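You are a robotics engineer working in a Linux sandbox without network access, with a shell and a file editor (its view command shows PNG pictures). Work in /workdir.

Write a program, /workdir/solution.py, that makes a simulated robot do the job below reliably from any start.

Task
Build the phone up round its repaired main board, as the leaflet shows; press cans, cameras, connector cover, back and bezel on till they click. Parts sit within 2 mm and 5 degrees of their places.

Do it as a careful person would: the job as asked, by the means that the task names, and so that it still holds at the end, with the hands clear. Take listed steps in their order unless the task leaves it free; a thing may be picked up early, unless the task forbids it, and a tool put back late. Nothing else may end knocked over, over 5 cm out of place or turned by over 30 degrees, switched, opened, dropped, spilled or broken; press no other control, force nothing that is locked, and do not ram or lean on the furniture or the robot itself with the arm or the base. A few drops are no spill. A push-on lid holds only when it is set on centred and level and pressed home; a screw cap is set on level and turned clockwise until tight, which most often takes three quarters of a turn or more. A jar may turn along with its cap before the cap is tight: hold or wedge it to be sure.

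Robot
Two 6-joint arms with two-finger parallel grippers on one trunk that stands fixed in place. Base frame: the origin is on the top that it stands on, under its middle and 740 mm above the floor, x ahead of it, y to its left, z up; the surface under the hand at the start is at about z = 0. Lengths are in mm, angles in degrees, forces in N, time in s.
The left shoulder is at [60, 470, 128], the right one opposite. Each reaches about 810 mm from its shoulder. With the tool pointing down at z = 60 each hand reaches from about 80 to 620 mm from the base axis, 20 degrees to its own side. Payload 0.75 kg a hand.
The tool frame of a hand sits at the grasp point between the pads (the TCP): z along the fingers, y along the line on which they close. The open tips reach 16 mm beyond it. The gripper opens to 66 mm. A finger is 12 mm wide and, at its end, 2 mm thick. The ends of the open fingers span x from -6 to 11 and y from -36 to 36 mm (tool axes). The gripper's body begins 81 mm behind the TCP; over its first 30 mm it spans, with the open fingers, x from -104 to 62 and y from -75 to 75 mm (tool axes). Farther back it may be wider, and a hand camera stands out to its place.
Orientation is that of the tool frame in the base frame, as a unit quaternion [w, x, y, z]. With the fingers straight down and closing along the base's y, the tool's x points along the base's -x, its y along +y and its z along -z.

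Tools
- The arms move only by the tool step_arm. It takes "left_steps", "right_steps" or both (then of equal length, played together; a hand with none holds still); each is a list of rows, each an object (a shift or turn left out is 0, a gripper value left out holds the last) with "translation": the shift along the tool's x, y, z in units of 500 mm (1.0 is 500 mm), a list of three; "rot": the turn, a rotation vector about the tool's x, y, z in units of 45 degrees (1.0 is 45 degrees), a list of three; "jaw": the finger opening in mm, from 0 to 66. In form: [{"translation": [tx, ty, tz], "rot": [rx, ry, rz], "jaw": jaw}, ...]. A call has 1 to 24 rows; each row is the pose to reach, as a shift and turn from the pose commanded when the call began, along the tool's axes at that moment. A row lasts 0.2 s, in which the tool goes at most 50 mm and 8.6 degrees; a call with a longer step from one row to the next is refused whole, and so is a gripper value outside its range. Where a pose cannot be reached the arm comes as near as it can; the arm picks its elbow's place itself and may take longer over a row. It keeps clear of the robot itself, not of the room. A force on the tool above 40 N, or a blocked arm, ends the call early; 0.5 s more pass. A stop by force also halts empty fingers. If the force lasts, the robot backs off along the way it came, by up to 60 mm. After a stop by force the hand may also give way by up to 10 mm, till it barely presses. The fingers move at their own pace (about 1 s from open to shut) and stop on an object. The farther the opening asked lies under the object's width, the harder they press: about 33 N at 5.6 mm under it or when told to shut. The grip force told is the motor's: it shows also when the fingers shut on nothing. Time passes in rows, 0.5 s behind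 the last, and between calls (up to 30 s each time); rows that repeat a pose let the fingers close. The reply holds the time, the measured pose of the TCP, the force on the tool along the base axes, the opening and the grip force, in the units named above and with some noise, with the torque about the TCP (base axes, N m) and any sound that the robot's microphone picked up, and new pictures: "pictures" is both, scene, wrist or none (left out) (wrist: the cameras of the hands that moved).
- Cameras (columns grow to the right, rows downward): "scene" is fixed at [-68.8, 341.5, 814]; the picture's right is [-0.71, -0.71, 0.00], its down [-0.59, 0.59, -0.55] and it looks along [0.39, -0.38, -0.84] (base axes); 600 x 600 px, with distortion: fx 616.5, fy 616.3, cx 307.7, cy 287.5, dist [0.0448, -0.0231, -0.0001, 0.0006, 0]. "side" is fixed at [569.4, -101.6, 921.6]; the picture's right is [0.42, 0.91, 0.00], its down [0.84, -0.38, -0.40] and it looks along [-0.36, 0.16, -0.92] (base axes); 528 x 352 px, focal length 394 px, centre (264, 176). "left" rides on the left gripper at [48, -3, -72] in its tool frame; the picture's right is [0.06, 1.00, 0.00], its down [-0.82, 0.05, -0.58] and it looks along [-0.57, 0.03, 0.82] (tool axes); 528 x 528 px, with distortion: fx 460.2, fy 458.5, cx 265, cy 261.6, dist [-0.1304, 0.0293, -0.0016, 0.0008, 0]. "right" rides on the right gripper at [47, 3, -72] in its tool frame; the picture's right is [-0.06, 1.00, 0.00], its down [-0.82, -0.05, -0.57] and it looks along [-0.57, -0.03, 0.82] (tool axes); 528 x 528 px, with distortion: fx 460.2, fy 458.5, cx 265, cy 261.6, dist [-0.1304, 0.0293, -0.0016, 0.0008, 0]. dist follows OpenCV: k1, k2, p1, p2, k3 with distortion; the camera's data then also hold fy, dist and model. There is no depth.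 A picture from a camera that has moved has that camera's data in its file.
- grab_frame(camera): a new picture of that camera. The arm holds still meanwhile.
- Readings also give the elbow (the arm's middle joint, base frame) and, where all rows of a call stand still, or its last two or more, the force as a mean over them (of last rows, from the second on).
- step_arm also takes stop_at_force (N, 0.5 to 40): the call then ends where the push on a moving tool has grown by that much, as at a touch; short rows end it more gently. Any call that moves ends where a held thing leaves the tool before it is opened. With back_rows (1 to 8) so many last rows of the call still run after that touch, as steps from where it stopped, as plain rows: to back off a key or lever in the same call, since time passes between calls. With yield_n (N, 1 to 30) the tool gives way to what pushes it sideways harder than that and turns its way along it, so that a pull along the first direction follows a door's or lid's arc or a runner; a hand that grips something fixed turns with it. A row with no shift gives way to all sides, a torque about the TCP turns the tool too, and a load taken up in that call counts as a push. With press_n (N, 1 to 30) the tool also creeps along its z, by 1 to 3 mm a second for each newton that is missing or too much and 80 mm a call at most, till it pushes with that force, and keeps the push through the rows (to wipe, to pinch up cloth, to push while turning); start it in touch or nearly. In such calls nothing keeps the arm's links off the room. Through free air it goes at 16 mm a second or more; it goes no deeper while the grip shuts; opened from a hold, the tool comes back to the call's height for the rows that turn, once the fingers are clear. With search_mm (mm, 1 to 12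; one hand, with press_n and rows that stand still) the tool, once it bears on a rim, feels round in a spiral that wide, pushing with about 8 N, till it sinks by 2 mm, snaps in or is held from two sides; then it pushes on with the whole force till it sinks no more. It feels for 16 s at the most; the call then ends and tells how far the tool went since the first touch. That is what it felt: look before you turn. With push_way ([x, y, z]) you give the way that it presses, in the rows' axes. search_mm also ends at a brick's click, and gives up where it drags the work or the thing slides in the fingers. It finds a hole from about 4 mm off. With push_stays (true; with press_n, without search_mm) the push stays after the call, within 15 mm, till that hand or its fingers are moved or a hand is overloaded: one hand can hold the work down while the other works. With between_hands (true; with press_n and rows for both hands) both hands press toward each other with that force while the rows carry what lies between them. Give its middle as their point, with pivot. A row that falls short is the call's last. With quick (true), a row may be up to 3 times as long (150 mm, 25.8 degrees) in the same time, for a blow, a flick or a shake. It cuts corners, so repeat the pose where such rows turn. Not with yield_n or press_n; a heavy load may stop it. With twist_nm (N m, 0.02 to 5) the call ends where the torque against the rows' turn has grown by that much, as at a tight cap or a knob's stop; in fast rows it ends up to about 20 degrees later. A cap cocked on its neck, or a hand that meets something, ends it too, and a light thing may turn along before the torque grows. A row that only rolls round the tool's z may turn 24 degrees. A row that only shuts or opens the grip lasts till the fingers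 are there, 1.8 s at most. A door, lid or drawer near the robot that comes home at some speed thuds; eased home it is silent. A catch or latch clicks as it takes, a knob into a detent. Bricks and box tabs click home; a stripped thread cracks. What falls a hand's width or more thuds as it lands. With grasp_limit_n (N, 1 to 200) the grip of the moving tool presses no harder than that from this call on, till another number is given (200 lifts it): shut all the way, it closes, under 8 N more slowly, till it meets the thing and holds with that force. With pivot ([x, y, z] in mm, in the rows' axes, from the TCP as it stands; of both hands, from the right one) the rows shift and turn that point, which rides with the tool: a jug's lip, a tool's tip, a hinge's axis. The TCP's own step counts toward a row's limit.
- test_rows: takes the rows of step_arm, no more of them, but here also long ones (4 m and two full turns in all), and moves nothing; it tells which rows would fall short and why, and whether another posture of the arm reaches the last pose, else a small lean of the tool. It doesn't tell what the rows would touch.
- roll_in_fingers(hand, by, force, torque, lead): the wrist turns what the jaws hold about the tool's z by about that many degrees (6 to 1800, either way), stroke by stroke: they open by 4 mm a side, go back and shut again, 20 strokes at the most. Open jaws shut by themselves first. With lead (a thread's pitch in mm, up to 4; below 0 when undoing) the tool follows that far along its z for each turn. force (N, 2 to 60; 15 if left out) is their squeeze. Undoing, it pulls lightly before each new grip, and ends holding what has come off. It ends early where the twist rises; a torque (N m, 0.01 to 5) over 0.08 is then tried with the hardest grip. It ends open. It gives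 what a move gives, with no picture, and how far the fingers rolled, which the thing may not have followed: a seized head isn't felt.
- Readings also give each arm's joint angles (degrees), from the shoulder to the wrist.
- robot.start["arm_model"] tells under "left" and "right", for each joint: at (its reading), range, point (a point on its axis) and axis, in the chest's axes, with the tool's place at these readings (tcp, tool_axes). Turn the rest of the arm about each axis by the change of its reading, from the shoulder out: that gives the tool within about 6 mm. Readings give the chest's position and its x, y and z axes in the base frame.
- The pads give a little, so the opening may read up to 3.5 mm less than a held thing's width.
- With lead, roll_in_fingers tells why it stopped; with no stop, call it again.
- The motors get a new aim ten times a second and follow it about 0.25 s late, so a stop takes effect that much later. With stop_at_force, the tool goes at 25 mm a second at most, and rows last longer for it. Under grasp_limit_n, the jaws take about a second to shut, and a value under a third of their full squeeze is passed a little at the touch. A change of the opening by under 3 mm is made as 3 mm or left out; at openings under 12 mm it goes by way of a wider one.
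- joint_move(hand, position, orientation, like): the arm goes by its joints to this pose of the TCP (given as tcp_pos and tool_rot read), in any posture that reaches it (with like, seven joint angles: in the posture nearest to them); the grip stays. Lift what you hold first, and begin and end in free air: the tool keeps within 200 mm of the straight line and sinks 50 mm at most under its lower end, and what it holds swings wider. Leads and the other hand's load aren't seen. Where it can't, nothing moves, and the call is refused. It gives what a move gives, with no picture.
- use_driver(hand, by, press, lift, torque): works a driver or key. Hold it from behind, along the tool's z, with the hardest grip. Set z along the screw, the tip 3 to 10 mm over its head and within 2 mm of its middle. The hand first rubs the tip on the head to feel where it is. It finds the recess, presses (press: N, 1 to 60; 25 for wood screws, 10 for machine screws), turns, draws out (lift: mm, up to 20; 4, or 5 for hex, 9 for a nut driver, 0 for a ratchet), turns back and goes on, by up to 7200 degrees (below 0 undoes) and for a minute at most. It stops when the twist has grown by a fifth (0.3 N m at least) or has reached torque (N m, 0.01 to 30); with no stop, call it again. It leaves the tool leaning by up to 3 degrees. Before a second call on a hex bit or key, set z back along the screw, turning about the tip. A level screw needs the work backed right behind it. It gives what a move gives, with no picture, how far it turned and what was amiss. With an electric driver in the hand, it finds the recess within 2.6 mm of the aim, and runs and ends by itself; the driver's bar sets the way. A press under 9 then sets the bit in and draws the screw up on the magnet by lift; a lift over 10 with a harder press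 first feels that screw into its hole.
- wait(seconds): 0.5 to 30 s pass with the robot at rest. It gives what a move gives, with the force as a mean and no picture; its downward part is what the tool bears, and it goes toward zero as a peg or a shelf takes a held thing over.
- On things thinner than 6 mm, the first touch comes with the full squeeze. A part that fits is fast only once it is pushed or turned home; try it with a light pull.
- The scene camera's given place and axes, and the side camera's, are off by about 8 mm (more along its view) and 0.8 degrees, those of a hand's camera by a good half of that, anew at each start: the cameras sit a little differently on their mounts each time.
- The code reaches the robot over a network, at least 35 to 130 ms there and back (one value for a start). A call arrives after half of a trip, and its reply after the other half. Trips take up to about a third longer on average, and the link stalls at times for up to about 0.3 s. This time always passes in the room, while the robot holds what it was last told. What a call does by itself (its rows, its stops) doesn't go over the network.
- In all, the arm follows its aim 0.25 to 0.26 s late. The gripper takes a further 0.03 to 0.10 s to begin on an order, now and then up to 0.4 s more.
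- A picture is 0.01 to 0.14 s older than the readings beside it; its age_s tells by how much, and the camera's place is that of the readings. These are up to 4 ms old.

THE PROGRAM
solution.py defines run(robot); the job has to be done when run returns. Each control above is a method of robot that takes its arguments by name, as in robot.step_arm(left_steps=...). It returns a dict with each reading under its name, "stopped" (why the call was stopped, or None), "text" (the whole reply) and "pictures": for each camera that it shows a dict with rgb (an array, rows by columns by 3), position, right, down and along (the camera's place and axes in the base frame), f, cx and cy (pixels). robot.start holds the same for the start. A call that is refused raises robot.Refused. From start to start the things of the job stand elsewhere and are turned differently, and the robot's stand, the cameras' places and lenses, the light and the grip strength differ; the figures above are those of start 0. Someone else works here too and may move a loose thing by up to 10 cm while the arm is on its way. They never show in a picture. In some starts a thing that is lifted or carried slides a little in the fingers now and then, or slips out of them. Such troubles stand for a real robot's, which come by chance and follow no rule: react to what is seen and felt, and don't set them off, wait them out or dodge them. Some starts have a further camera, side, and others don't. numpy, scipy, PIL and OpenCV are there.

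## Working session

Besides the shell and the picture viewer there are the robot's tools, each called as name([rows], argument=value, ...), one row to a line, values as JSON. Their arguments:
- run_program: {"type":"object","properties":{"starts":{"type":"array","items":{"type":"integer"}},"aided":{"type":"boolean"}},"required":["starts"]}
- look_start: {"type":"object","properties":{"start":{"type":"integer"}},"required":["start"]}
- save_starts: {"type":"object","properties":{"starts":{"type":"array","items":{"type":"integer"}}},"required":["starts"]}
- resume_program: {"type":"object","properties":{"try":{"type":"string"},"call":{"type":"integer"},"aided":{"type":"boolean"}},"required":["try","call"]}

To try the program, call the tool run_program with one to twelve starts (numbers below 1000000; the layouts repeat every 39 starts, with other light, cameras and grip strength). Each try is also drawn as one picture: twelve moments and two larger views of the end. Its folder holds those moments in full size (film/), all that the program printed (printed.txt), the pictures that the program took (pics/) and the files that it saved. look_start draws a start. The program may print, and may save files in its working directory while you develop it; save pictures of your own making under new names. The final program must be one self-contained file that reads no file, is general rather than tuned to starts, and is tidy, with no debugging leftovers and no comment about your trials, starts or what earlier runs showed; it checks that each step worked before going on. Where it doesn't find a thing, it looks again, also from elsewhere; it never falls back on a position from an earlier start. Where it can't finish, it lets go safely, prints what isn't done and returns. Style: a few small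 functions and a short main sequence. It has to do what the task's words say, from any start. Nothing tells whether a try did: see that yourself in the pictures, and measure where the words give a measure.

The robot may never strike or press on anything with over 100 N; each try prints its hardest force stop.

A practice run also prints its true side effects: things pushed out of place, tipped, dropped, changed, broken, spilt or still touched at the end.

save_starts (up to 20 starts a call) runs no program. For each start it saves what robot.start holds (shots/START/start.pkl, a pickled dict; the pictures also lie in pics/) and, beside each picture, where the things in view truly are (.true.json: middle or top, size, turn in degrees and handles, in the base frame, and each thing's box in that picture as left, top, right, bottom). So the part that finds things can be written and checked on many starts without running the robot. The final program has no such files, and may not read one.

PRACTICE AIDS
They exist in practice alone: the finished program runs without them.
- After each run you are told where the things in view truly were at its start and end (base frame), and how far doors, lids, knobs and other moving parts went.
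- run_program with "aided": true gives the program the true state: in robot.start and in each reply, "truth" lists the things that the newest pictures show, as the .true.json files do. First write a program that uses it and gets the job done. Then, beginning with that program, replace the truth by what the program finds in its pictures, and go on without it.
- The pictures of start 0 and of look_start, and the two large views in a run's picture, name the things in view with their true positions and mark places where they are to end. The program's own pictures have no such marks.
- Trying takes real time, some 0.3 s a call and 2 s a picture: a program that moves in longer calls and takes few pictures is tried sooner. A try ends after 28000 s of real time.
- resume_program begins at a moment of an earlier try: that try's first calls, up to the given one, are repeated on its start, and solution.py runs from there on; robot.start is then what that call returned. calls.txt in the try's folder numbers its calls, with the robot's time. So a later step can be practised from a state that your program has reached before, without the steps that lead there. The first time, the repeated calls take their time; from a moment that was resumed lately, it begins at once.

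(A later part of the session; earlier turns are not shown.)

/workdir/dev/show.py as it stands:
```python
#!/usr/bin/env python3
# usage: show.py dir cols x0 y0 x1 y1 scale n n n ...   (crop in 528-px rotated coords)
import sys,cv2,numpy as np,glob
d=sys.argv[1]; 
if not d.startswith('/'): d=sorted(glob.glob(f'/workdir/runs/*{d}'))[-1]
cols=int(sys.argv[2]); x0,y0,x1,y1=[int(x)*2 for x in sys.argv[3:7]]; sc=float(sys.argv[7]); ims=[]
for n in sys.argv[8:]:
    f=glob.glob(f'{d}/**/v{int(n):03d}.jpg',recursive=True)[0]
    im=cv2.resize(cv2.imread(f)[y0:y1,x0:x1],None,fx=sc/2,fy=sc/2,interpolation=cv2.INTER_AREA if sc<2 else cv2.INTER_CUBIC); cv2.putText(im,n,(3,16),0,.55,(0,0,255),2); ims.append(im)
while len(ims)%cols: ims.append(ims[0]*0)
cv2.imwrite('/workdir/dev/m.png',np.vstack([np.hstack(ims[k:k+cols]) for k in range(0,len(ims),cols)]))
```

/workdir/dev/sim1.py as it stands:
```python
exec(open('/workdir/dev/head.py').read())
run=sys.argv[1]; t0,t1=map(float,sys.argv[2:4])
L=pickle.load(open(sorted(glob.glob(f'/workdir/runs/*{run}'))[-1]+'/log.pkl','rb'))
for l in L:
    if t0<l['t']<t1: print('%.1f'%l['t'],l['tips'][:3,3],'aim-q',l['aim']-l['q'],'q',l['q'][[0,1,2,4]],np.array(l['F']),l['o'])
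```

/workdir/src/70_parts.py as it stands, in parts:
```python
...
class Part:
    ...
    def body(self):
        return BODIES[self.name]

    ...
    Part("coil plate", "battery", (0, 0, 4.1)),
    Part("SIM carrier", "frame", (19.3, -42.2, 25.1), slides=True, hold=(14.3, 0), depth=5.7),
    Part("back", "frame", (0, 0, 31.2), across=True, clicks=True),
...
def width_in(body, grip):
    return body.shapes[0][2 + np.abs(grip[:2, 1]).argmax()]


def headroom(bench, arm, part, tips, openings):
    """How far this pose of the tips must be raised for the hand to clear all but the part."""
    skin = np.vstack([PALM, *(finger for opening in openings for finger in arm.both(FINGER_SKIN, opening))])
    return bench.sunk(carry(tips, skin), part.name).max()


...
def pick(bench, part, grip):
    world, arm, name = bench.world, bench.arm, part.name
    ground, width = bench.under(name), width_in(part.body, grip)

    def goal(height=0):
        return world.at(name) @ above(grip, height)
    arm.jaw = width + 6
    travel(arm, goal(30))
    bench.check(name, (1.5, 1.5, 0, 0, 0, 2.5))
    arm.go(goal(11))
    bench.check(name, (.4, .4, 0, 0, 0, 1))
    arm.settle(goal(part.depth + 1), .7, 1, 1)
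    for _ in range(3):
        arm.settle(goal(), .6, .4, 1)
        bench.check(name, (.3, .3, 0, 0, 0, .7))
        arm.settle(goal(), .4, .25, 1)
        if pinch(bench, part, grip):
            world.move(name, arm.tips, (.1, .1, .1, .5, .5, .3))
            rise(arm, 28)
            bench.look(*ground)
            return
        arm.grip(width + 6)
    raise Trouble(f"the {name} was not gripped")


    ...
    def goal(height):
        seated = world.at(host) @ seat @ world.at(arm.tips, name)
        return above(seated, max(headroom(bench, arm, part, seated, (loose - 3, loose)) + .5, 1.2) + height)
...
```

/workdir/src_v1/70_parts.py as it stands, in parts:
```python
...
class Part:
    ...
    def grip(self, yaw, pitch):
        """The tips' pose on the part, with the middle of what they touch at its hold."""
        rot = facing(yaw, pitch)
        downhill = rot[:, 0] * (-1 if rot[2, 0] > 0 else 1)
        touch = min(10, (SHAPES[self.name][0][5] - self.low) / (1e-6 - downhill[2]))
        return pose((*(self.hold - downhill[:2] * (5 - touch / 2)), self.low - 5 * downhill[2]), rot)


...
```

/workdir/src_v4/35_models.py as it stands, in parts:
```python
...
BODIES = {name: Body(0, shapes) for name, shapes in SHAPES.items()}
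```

```bash
cd /workdir && for s in 14 0; do grep -n "== pick" -A22 runs/037_start$s/full.txt | cut -c1-170 | head -26; done; grep -n "== slide_in" -A70 runs/037_start22/full.txt | cut -c1-170 | grep -v " jig "
```

```text
18:== pick t=41 SIM carrier right
19-  v011 right mat        n  92 share 0.80 [-0.28  1.29  0.17  0.1   0.07 -0.05] sd [3.32 2.65 1.62 0.44] 0.4s g0
20-  v011 SIM carrier      n 195 share 0.86 [-0.1   0.07 -0.06  0.02 -0.08  0.11] sd [1.67 1.66 0.29 2.92] 0.3s g0
21-  v012 right mat        n  96 share 0.90 [-0.23 -0.   -0.   -0.07  0.1   0.02] sd [0.39 0.37 0.71 0.22] 0.0s g0
22-  v012 SIM carrier      n 193 share 0.82 [-0.22 -0.08 -0.06  0.01 -0.09 -0.03] sd [0.48 0.41 0.26 1.1 ] 0.2s g0
23-  settle 7s [-0.49  0.89 -6.26 -0.13  0.32 -0.03] -> [-0.38 -0.21 -0.3  -0.07  0.68 -0.14]
24-  settle 5s [-0.37 -0.22 -7.   -0.07  0.68 -0.14] -> [ 0.07 -0.01 -0.21 -0.1   0.55  0.09]
25-  v013 right mat        n  75 share 0.67 [-0.03 -0.08 -0.24  0.01  0.04 -0.02] sd [0.34 0.33 0.59 0.2 ] 0.0s g0
26-  v013 SIM carrier      n 131 share 0.24 [ 0.03  0.33 -0.01 -0.02  0.01  0.15] sd [0.42 0.32 0.23 0.81] 0.1s g1
27-SIM carrier: the SIM carrier is not where it should be
28-== recover t=65 SIM carrier right
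29-  v014 jig              n 531 share 0.89 [ 2.79  0.03 -0.02  0.02  0.06 -0.3 ] sd [ 5.  5. 10.  3.] 0.7s g0
30-  v014 jig              n 525 share 0.89 [ 0.   -0.    0.01 -0.   -0.01 -0.  ] sd [1.25 1.25 2.5  0.75] 0.2s g0
31-  v015 jig              n 485 share 0.87 [ 0.25  0.17 -0.12 -0.   -0.03 -0.05] sd [0.32 0.33 0.37 0.1 ] 0.1s g0
32-  v015 frame            n1100 share 0.76 [-0.08  0.06  0.03  0.   -0.   -0.06] sd [0.72 0.72 0.19 0.72] 0.3s g0
33-  v016 jig              n 411 share 0.94 [-0.78 -0.25  0.34 -0.05 -0.03  0.01] sd [0.91 0.74 0.64 0.14] 0.2s g0
34-  v016 frame            n 743 share 0.79 [ 0.02 -0.03  0.02 -0.02  0.    0.02] sd [0.15 0.19 0.26 0.14] 0.1s g0
35-  v017 jig              n 435 share 0.91 [ 0.14 -0.9  -0.1  -0.11  0.01  0.01] sd [0.9  0.79 0.3  0.12] 0.2s g0
36-  v017 frame            n1175 share 0.75 [ 0.04 -0.05  0.02  0.01  0.01  0.03] sd [0.13 0.12 0.16 0.11] 0.2s g2
37-  v018 right mat        n 279 share 0.89 [ 0.64 -0.3  -0.1  -0.12  0.08  1.26] sd [ 5.  5. 10.  3.] 0.8s g1
38-  v018 right mat        n 281 share 0.89 [-0.01  0.   -0.   -0.01 -0.   -0.  ] sd [1.25 1.25 2.5  0.75] 0.2s g1
39-== confirm t=86 SIM carrier right
40-  v019 right mat        n 125 share 0.74 [ 0.23  0.34  0.13 -0.01  0.01  0.01] sd [0.71 0.71 0.49 0.12] 0.1s g1
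--
72:== pick t=104 SIM carrier right
73-  v024 right mat        n  87 share 0.87 [-0.02  0.11 -0.02  0.01 -0.01 -0.05] sd [0.56 0.55 0.51 0.19] 0.1s g0
18:== pick t=44 SIM carrier right
19-  v011 right mat        n 126 share 0.86 [-2.45 -1.17  0.42 -0.32  0.07 -0.11] sd [3.42 3.05 1.64 0.42] 0.5s g0
20-  v011 SIM carrier      n 195 share 0.89 [-0.04 -0.11 -0.02  0.01 -0.06 -0.15] sd [1.68 1.66 0.31 2.92] 0.3s g0
21-  v012 right mat        n  97 share 0.84 [-0.   -0.07 -0.04  0.01 -0.01 -0.07] sd [0.4  0.31 0.63 0.24] 0.0s g0
22-  v012 SIM carrier      n 195 share 0.91 [-0.09 -0.03 -0.05  0.01 -0.05 -0.25] sd [0.51 0.41 0.28 1.14] 0.2s g0
23-  settle 3s [-1.26 -0.58 -6.57 -0.18  0.21 -0.27] -> [ 0.22 -0.39 -0.48  0.06  0.35  0.01]
24-  settle 17s [ 0.21 -0.4  -7.18  0.06  0.35  0.01] -> [-0.29 -0.45 -0.83 -0.78  0.87  0.19]
25-  v013 right mat        n  77 share 0.91 [ 0.03  0.13  0.15  0.02 -0.04 -0.03] sd [0.36 0.28 0.55 0.2 ] 0.0s g0
26-  v013 SIM carrier      n 193 share 0.87 [-0.09  0.06 -0.04 -0.   -0.03  0.16] sd [0.45 0.32 0.24 0.82] 0.0s g0
27-  settle 20s [-0.05 -0.56 -0.73 -0.92  0.93  0.51] -> [-1.01 -1.62 -1.49 -1.29  1.58  0.1 ]
28-== pinch t=95 SIM carrier right
29-  v014 right mat        n  53 share 0.89 [-0.1   0.1   0.06  0.04 -0.   -0.02] sd [0.31 0.26 0.47 0.17] 0.0s g0
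30-  v014 SIM carrier      n 181 share 0.89 [-0.17 -0.88 -0.   -0.02 -0.01 -1.22] sd [0.39 2.91 0.23 1.57] 0.5s g0
31-regrip SIM carrier 14.5 [-1.62 -0.15  1.18]
32-  settle 10s [-1.62 -0.17 -0.92 -1.27  1.75 -1.16] -> [ 0.11 -0.12 -0.43 -0.49  0.33 -0.04]
33-  v015 right mat        n  80 share 0.62 [-0.03 -0.25  0.1   0.   -0.    0.  ] sd [0.29 0.26 0.45 0.16] 0.0s g0
34-  v015 SIM carrier      n 192 share 0.85 [-0.49 -0.05  0.01 -0.02 -0.01 -0.13] sd [0.43 0.32 0.2  0.94] 0.1s g0
35-  settle 4s [ 0.04  0.54 -0.23 -0.5   0.36 -0.15] -> [-0.08 -0.13 -0.11 -0.63  0.68 -0.01]
36-== pinch t=115 SIM carrier right
37-  v016 right mat        n  54 share 0.40 [ 0.01  0.02  0.02 -0.    0.    0.01] sd [0.26 0.22 0.42 0.15] 0.0s g0
38-  v016 SIM carrier      n 179 share 0.91 [-0.68 -0.03  0.13  0.02  0.03  0.02] sd [0.43 0.18 0.23 0.5 ] 0.0s g0
39-  v017 right mat        n 107 share 0.77 [-0.28  0.07  0.21  0.02  0.05  0.01] sd [0.29 0.26 0.42 0.14] 0.0s g0
40-  v017 SIM carrier      n 217 share 0.61 [-0.07  0.    0.04  0.03  0.02  0.05] sd [0.31 0.11 0.22 0.5 ] 0.0s g0
34:== slide_in t=72 SIM carrier right
36-  v016 frame            n 276 share 0.59 [-0.28 -0.18 -0.18  0.04 -0.04 -0.08] sd [0.65 0.39 0.64 0.31] 0.1s g1
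37-  v016 SIM carrier      n 138 share 0.93 [ 0.05 -0.02  0.03  0.07  0.02 -0.09] sd [0.26 0.05 0.19 0.36] 0.0s g2
39-  v017 frame            n 315 share 0.57 [ 0.08  0.16  0.14  0.   -0.01 -0.  ] sd [0.41 0.2  0.36 0.22] 0.1s g0
40-  v017 SIM carrier      n 206 share 0.95 [-0.   -0.   -0.   -0.01  0.03 -0.01] sd [0.24 0.04 0.18 0.28] 0.0s g0
41-  settle 8s [-1.34  2.56 -6.26 -0.29  0.2   0.11] -> [ 0.04 -0.19  0.15 -0.61  0.36  0.12]
43-  v018 frame            n 353 share 0.56 [-0.02  0.21  0.02  0.01 -0.01 -0.02] sd [0.39 0.19 0.3  0.19] 0.1s g0
44-  v018 SIM carrier      n 135 share 0.96 [ 0.02 -0.    0.02  0.02  0.05 -0.02] sd [0.23 0.06 0.2  0.27] 0.0s g2
45-  settle 10s [ 0.25  1.39 -0.07 -0.68  0.36  0.13] -> [-0.34 -0.09  0.86 -1.02  0.55  0.  ]
47-  v019 frame            n 346 share 0.59 [-0.03  0.13  0.    0.   -0.01 -0.  ] sd [0.38 0.16 0.28 0.17] 0.1s g2
48-  v019 SIM carrier      n 200 share 0.96 [-0.01 -0.   -0.03 -0.01 -0.08 -0.02] sd [0.22 0.07 0.2  0.27] 0.0s g0
49-  settle 5s [-0.22  1.12  0.76 -0.95  0.54  0.01] -> [-0.16 -0.02  0.75 -1.11  0.9  -0.25]
51-  v020 frame            n 352 share 0.60 [-0.02  0.08  0.02  0.   -0.   -0.  ] sd [0.36 0.15 0.27 0.16] 0.1s g2
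52-  v020 SIM carrier      n 140 share 0.95 [-0.01 -0.01  0.03 -0.02  0.15 -0.01] sd [0.22 0.06 0.19 0.26] 0.0s g2
53-  settle 5s [-0.06  1.47  0.63 -1.25  0.86 -0.16] -> [-0.14 -0.14  0.94 -1.67  0.78 -0.17]
55-  v021 frame            n 339 share 0.60 [-0.03  0.09  0.02 -0.   -0.01 -0.  ] sd [0.36 0.18 0.26 0.17] 0.1s g0
56-  v021 SIM carrier      n 186 share 0.93 [-0.01 -0.   -0.04 -0.02 -0.06 -0.03] sd [0.22 0.07 0.19 0.26] 0.0s g0
57-  settle 10s [-0.15  1.39  0.63 -1.71  0.84 -0.14] -> [ 0.11  0.12  1.05 -1.69  1.14  0.15]
59-  v022 frame            n 337 share 0.55 [-0.04 -0.05  0.04 -0.    0.01 -0.05] sd [0.37 0.19 0.26 0.18] 0.1s g0
60-  v022 SIM carrier      n 183 share 0.94 [-0.02  0.   -0.02 -0.02 -0.06 -0.03] sd [0.21 0.06 0.19 0.26] 0.0s g0
61-  settle 3s [ 0.03  1.93  1.   -1.6   1.12  0.13] -> [ 0.13 -0.35  0.77 -2.11  1.27  0.22]
63-  v023 frame            n 333 share 0.59 [-0.04  0.24  0.05 -0.02 -0.01 -0.02] sd [0.37 0.2  0.26 0.19] 0.1s g1
64-  v023 SIM carrier      n 185 share 0.93 [-0.01  0.   -0.02 -0.01 -0.05 -0.03] sd [0.21 0.06 0.19 0.25] 0.0s g0
65-  settle 3s [ 0.37  1.67  0.97 -2.06  1.28  0.23] -> [ 0.02 -0.37  1.33 -2.66  1.7   0.14]
67-  v024 frame            n 328 share 0.45 [ 0.    0.03  0.04 -0.   -0.02 -0.01] sd [0.37 0.18 0.25 0.2 ] 0.1s g1
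68-  v024 SIM carrier      n 165 share 0.89 [-0.02  0.   -0.04 -0.01 -0.17 -0.01] sd [0.2  0.06 0.18 0.25] 0.0s g0
70-  v025 frame            n 367 share 0.63 [-0.03 -0.2  -0.01  0.01 -0.01 -0.12] sd [0.44 0.3  0.25 0.28] 0.1s g1
71-  v025 SIM carrier      n 180 share 0.90 [ 0.83  1.13 -1.36 -0.31  8.37  0.21] sd [1.05 0.36 1.51 1.04] 0.3s g0
72-== push_in t=134 SIM carrier right
74-  v026 frame            n 987 share 0.77 [ 0.23 -0.35 -0.02 -0.01  0.02 -0.25] sd [0.35 0.29 0.18 0.29] 0.2s g0
75-  v026 SIM carrier      n 155 share 0.88 [ 0.1   0.13  0.15 -0.29  0.03  0.06] sd [0.85 0.34 0.67 0.85] 0.1s g0
77-  v027 frame            n 952 share 0.49 [-0.02  0.03  0.07  0.01 -0.   -0.03] sd [0.13 0.14 0.15 0.12] 0.1s g1
78-  settle 9s [-0.43 -1.42 -6.29 -0.4   0.09  0.11] -> [-0.22  0.22  0.26 -0.19 -0.01  0.09]
80-  v028 frame            n 912 share 0.57 [-0.01  0.04  0.04  0.01 -0.   -0.02] sd [0.11 0.12 0.13 0.09] 0.2s g0
81-  settle 7s [-0.22  0.34 -3.82 -0.2  -0.02  0.1 ] -> [ 0.13  0.12 -0.09 -0.44  0.32  0.1 ]
83-  v029 frame            n 896 share 0.61 [ 0.01  0.05  0.05 -0.    0.01 -0.01] sd [0.09 0.12 0.12 0.08] 0.1s g0
84-  settle 0s [-0.04  0.21 -0.03 -0.44  0.31  0.1 ] -> [-0.04  0.21 -0.03 -0.44  0.31  0.1 ]
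86-  v030 frame            n 718 share 0.72 [-0.15  0.22 -0.01 -0.03  0.01 -0.14] sd [0.22 0.23 0.11 0.21] 0.1s g0
87-  v030 SIM carrier      n  50 share 0.86 [ 0.03  0.1   0.07 -0.   -0.29 -0.05] sd [0.64 0.37 0.42 0.73] 0.1s g1
89-  v031 frame            n 637 share 0.74 [-0.07 -0.06 -0.13 -0.07  0.08 -0.04] sd [0.61 0.33 0.41 0.71] 0.3s g2
90-  ok pushed [ 0.3  0.  -0.  -0.   0.   0. ]
91-The phone is built up.
```

```bash
cd /workdir && python3 dev/sim1.py 037_start14 50 66 | cut -c1-200; echo; python3 dev/sim1.py 037_start0 52 97 | cut -c1-200; python3 dev/show.py 037_start14 2 150 230 380 440 3 12 13; cp dev/m.png dev/a.png; python3 dev/show.py 037_start0 2 150 230 380 440 3 13 14; python3 -c "
import cv2,numpy as np
cv2.imwrite('/workdir/dev/m.png',np.vstack([cv2.imread('/workdir/dev/a.png'),cv2.imread('/workdir/dev/m.png')]))"
```

```text
51.5 [ 380.   -185.37   23.21] aim-q [ 0.05  0.37 -0.21  0.03  0.1   0.08] q [ 32.48  20.92 101.16  58.33] [-7.8 -4.5 -1.4] 19.3
52.3 [ 380.1  -185.37   23.31] aim-q [ 0.06  0.37 -0.18  0.03  0.07  0.08] q [ 32.47  20.92 101.14  58.36] [-7.7 -3.5 -1.4] 19.3
54.5 [ 380.41 -185.79   18.42] aim-q [ 0.08  0.34 -0.22  0.22  0.18 -0.04] q [ 32.5   21.41 101.42  57.64] [-4.8 -2.9 -2. ] 19.3
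55.5 [ 379.13 -184.38   18.52] aim-q [ 0.08  0.44  0.11  0.34 -0.24 -0.09] q [ 32.76  21.36 101.47  57.57] [2.6 0.4 0.9] 19.3
56.5 [ 379.64 -184.16   18.42] aim-q [-0.08  0.64  0.27  0.33 -0.45 -0.26] q [ 32.72  21.41 101.42  57.51] [2.9 2.1 3.2] 19.3
57.5 [ 380.29 -184.15   18.33] aim-q [-0.11  0.73  0.36  0.4  -0.45 -0.34] q [ 32.7   21.42 101.43  57.35] [0.1 0.5 2.4] 19.3
58.5 [ 380.27 -184.17   18.23] aim-q [-0.06  0.61  0.54  0.5  -0.61 -0.39] q [ 32.72  21.47 101.34  57.46] [0.6 0.7 2.7] 19.3
59.5 [ 380.22 -184.36   17.43] aim-q [-0.07  0.55  0.39  0.46 -0.25 -0.28] q [ 32.73  21.44 101.58  57.12] [4.8 2.4 2.7] 19.3
61.2 [ 380.45 -184.25   12.84] aim-q [-0.04  0.42 -0.13  0.06  0.21  0.01] q [ 32.63  22.02 101.71  56.62] [0.1 0.5 0.9] 19.3
62.2 [ 380.94 -183.94   11.75] aim-q [ 0.08  0.47  0.23  0.22  0.12 -0.15] q [ 32.68  22.03 101.92  56.06] [5.9 2.5 3. ] 19.3
63.2 [ 380.4  -184.25   11.24] aim-q [ 0.03  0.36  0.33  0.21 -0.01 -0.21] q [ 32.66  22.08 101.97  56.14] [6.5 2.5 2.4] 19.3
64.2 [ 379.78 -184.58   10.64] aim-q [-0.02  0.25  0.3   0.25  0.04 -0.25] q [ 32.69  22.09 102.08  56.11] [5.8 3.3 0.8] 19.3
65.0 [ 379.68 -184.68   10.54] aim-q [-0.04  0.36 -0.04  0.19  0.26 -0.16] q [ 32.69  22.08 102.12  56.09] [ 1.9  1.3 -0.9] 19.3

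52.9 [ 377.58 -204.85   23.69] aim-q [ 0.09  0.18  0.18 -0.22 -0.08  0.41] q [ 33.59  10.68 117.22  37.45] [ 3.7  2.7 -0.3] 19.4
53.8 [ 377.49 -204.99   23.6 ] aim-q [ 0.02  0.16  0.23  0.08 -0.15 -0.06] q [ 33.66  10.7  117.17  37.53] [ 2.   1.1 -0.8] 19.4
56.0 [ 377.26 -205.26   18.86] aim-q [ 0.07  0.15  0.15  0.02 -0.08  0.16] q [ 33.69  11.21 117.55  36.64] [4.9 1.8 0.3] 19.4
57.0 [ 375.9  -205.06   17.59] aim-q [-0.02  0.1   0.29  0.45 -0.08 -0.35] q [ 33.98  11.18 117.87  36.21] [6.8 3.8 1.1] 19.4
59.0 [ 376.91 -205.5    12.06] aim-q [ 0.02  0.22  0.04  0.17 -0.01  0.04] q [ 33.74  11.98 118.04  35.42] [-0.3  0.7 -0.7] 19.4
60.0 [ 376.83 -205.17   11.98] aim-q [ 0.18  0.3   0.48  0.31 -0.42 -0.11] q [ 33.8   11.95 118.14  35.21] [6.9 4.  2.9] 19.4
61.0 [ 376.56 -205.1    11.3 ] aim-q [ 0.2   0.42  0.41  0.21 -0.26  0.01] q [ 33.83  11.92 118.42  34.75] [7.5 3.3 6.2] 19.4
62.1 [ 376.53 -205.08   11.29] aim-q [ 0.2   0.43  0.5   0.07 -0.39  0.09] q [ 33.77  11.93 118.42  34.79] [6.3 2.  6.2] 19.1
63.1 [ 376.53 -204.99   11.28] aim-q [ 0.19  0.42  0.63  0.13 -0.52  0.1 ] q [ 33.78  11.95 118.39  34.82] [5.5 2.8 6.9] 19.4
64.1 [ 376.55 -204.95   11.3 ] aim-q [ 0.13  0.48  0.61  0.12 -0.41 -0.03] q [ 33.79  11.9  118.5   34.63] [8.3 3.8 7.6] 19.4
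65.1 [ 376.67 -205.02   11.21] aim-q [ 0.14  0.49  0.61  0.07 -0.32  0.02] q [ 33.77  11.87 118.59  34.47] [7.5 3.  9.8] 19.6
66.1 [ 376.57 -204.92   11.21] aim-q [ 0.13  0.34  0.67  0.03 -0.21 -0.02] q [ 33.8   11.86 118.62  34.43] [11.1  5.1  7.6] 19.4
67.2 [ 376.56 -204.87   11.21] aim-q [ 0.12  0.36  0.65 -0.22 -0.14  0.17] q [ 33.74  11.83 118.71  34.31] [9.5 4.7 7.1] 19.4
68.2 [ 376.46 -204.87   11.21] aim-q [ 0.07  0.31  0.71 -0.2  -0.13  0.1 ] q [ 33.74  11.82 118.73  34.3 ] [8.5 5.9 6.2] 19.1
69.2 [ 376.46 -204.97   11.21] aim-q [ 0.06  0.41  0.76 -0.12 -0.25 -0.1 ] q [ 33.74  11.8  118.76  34.27] [10.7  6.9  7.6] 19.1
70.2 [ 376.46 -204.97   11.21] aim-q [ 0.09  0.4   0.84 -0.1  -0.32 -0.1 ] q [ 33.74  11.8  118.76  34.27] [9.7 6.6 7.9] 19.1
71.2 [ 376.48 -204.94   11.22] aim-q [ 0.07  0.43  0.84 -0.1  -0.24 -0.17] q [ 33.75  11.76 118.84  34.12] [9.6 6.  6.3] 19.1
72.2 [ 376.5  -204.91   11.23] aim-q [ 0.06  0.45  0.82 -0.18 -0.14 -0.04] q [ 33.74  11.72 118.94  33.96] [9.3 6.8 8.5] 19.1
73.2 [ 376.5  -204.91   11.23] aim-q [ 0.04  0.43  0.91 -0.14 -0.19 -0.1 ] q [ 33.74  11.72 118.94  33.96] [7.8 6.  7.7] 19.1
74.2 [ 376.4  -205.01   11.23] aim-q [ 0.03  0.43  0.96 -0.12 -0.23 -0.14] q [ 33.74  11.7  118.97  33.95] [11.3  6.9  7.8] 19.1
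75.0 [ 376.42 -204.98   11.24] aim-q [ 0.07  0.49  0.56 -0.32  0.2  -0.01] q [ 33.76  11.65 119.08  33.77] [7.9 4.6 4.7] 19.1
76.1 [ 376.64 -204.24   11.04] aim-q [ 0.04  0.49  0.95 -0.33 -0.21  0.02] q [ 33.68  11.68 119.08  33.81] [10.8  6.8  9. ] 19.1
77.1 [ 376.64 -204.23   11.04] aim-q [-0.02  0.52  1.   -0.25 -0.26 -0.2 ] q [ 33.68  11.67 119.09  33.78] [9.6 6.9 9.3] 19.1
78.1 [ 376.66 -204.31   11.05] aim-q [-0.03  0.58  0.99 -0.29 -0.21 -0.09] q [ 33.67  11.63 119.18  33.66] [ 8.9  5.4 10.2] 19.4
79.1 [ 376.68 -204.28   11.06] aim-q [-0.01  0.63  0.97 -0.34 -0.14 -0.02] q [ 33.67  11.59 119.27  33.5 ] [11.1  7.7  9.6] 19.1
80.2 [ 376.71 -204.29   11.07] aim-q [-0.1   0.66  1.05 -0.04 -0.19 -0.36] q [ 33.74  11.58 119.27  33.47] [ 9.1  6.  11.9] 19.4
81.2 [ 376.6  -204.24   11.07] aim-q [-0.06  0.72  1.   -0.31 -0.11 -0.19] q [ 33.69  11.53 119.4   33.31] [ 8.4  5.5 10.5] 19.1
82.2 [ 376.57 -204.33   11.06] aim-q [-0.02  0.72  1.07 -0.51 -0.27  0.13] q [ 33.6   11.54 119.4   33.37] [12.   9.4 10.2] 19.1
83.2 [ 376.62 -204.41   11.08] aim-q [-0.07  0.8   1.05 -0.27 -0.17 -0.25] q [ 33.67  11.47 119.51  33.15] [9.8 8.2 8.9] 19.1
84.2 [ 375.19 -205.68    9.77] aim-q [-0.04  0.74  0.85 -0.06 -0.26 -0.28] q [ 33.68  11.45 119.8   33.12] [4.3 2.5 3. ] 19.4
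85.2 [ 374.27 -206.18    8.2 ] aim-q [-0.05  0.75  0.04  0.32  0.06 -0.26] q [ 33.88  11.43 120.19  32.55] [2.5 0.  4.8] 19.4
86.2 [ 374.55 -206.72    7.99] aim-q [-0.18  0.66 -0.33  0.12  0.43  0.03] q [ 33.76  11.5  120.11  32.72] [-4.4 -1.8 -0.3] 19.4
87.3 [ 374.23 -207.05    7.98] aim-q [ 0.06  0.76 -0.63  0.03  0.43  0.19] q [ 33.76  11.47 120.12  32.83] [-9.2 -7.6 -1.3] 19.4
88.2 [ 375.78 -205.25    9.4 ] aim-q [ 0.07  0.71 -0.62  0.04  0.11 -0.02] q [ 33.81  11.5  119.84  32.73] [-10.8  -6.   -0.3] 19.4
89.3 [ 376.37 -205.36    9.49] aim-q [-0.08  0.67 -0.62 -0.14  0.48  0.21] q [ 33.72  11.56 119.73  32.83] [-6.3 -2.9 -0.5] 19.4
90.3 [ 376.59 -205.23    9.6 ] aim-q [ 0.05  0.67 -0.78 -0.37  0.75  0.59] q [ 33.72  11.54 119.76  32.71] [-6.  -3.4  0.1] 19.4
91.3 [ 376.77 -204.74   11.58] aim-q [-0.02  0.66 -0.39  0.07  0.11  0.04] q [ 33.77  11.47 119.26  33.53] [-10.1  -6.4  -1.6] 19.4
92.3 [ 377.09 -203.61   11.99] aim-q [ 0.03  0.62  0.53  0.5  -0.7  -0.36] q [ 33.9   11.52 119.12  33.5 ] [ 2.  -1.6  4.8] 19.4
93.3 [ 377.5  -203.13   11.99] aim-q [-0.19  0.72  0.67  0.37 -0.68 -0.43] q [ 33.85  11.53 119.19  33.26] [2.8 1.9 7.5] 19.4
94.3 [ 377.58 -203.09   11.9 ] aim-q [-0.19  0.62  0.77  0.11 -0.61 -0.23] q [ 33.78  11.53 119.27  33.13] [2.7 3.1 8. ] 19.4
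95.3 [ 377.59 -203.18   11.9 ] aim-q [-0.27  0.2   0.91  0.04 -0.32 -0.33] q [ 33.78  11.51 119.29  33.1 ] [9.1 8.  6.3] 19.4
```

View /workdir/dev/m.png

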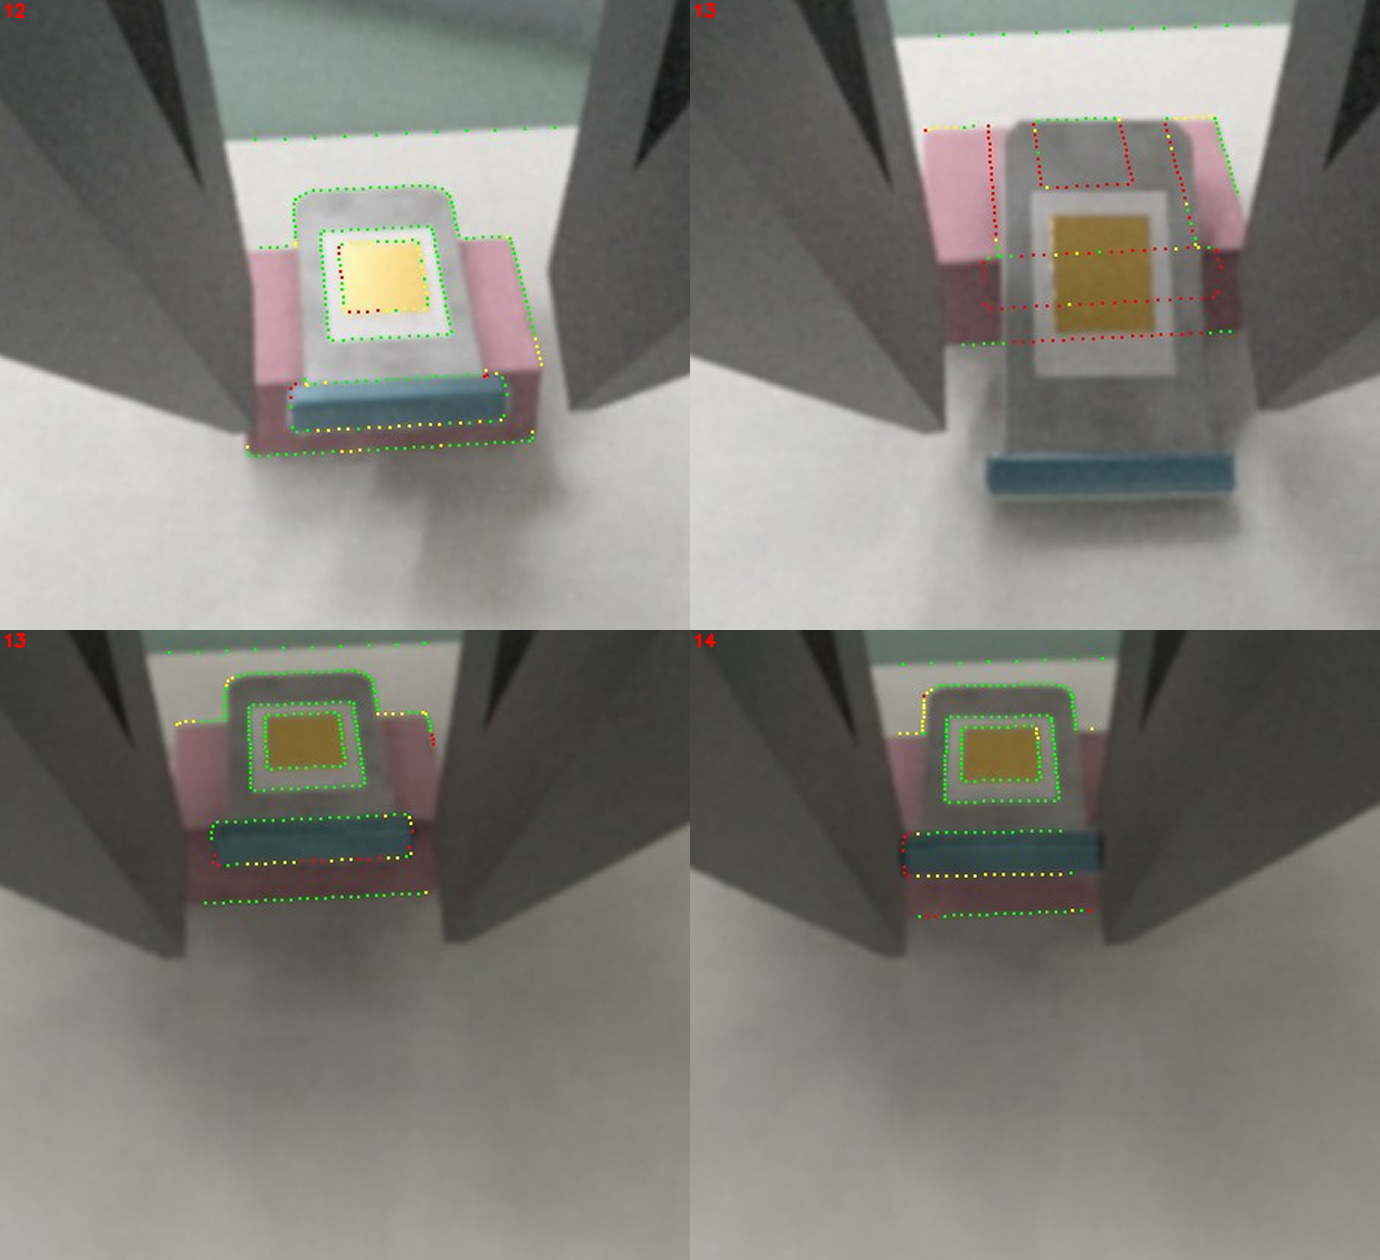

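```bash
cd /workdir && python3 - <<'E'
def sub(f,a,b):
    s=open(f).read(); assert s.count(a)==1,(f,a,s.count(a)); open(f,'w').write(s.replace(a,b))
f='src/70_parts.py'
sub(f,'''    return body.shapes[0][2 + np.abs(grip[:2, 1]).argmax()]''','''    return 2 * (body.half[np.abs(grip[:2, 1]).argmax()] - 1)''')
sub(f,'''    arm.jaw = width + 6
''','''    arm.jaw = spread = width + (10 if headroom(bench, arm, part, goal(), (width + 8, width + 10)) < 0 else 6)
''')
sub(f,'''        arm.grip(width + 6)
    raise''','''        arm.grip(spread)
    raise''')
sub(f,'hold=(14.3, 0), depth=5.7','hold=(14.3, 0), depth=5')
E
python3 - <<'E'
exec(open('/workdir/dev/head.py').read())
for n,b in BODIES.items(): print(n,b.shapes[0][2:4],2*(b.half-1))
E
./mk.sh e26
```

```text
main board (56.7, 38) [56.7 38. ]
large can (19.9, 22) [19.9 22. ]
small can (11.8, 14) [11.8 14. ]
large camera (12.4, 12.4) [12.4 12.4]
small camera (10, 10) [10. 10.]
connector cover (20, 6.9) [20.   6.9]
coin motor (9.7, 9.7) [9.7 9.7]
earpiece (12.7, 6.8) [12.7  6.8]
charging board (32.5, 18.7) [32.5 18.7]
loudspeaker (21.9, 18.5) [21.9 18.5]
battery (53, 51.5) [53.  51.5]
coil plate (53.7, 51.8) [53.7 51.8]
SIM carrier (23.2, 13) [25.2 14.9]
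back (60.3, 144.4) [ 60.3 144.4]
bezel (16.8, 32.9) [16.8 32.9]
built
```

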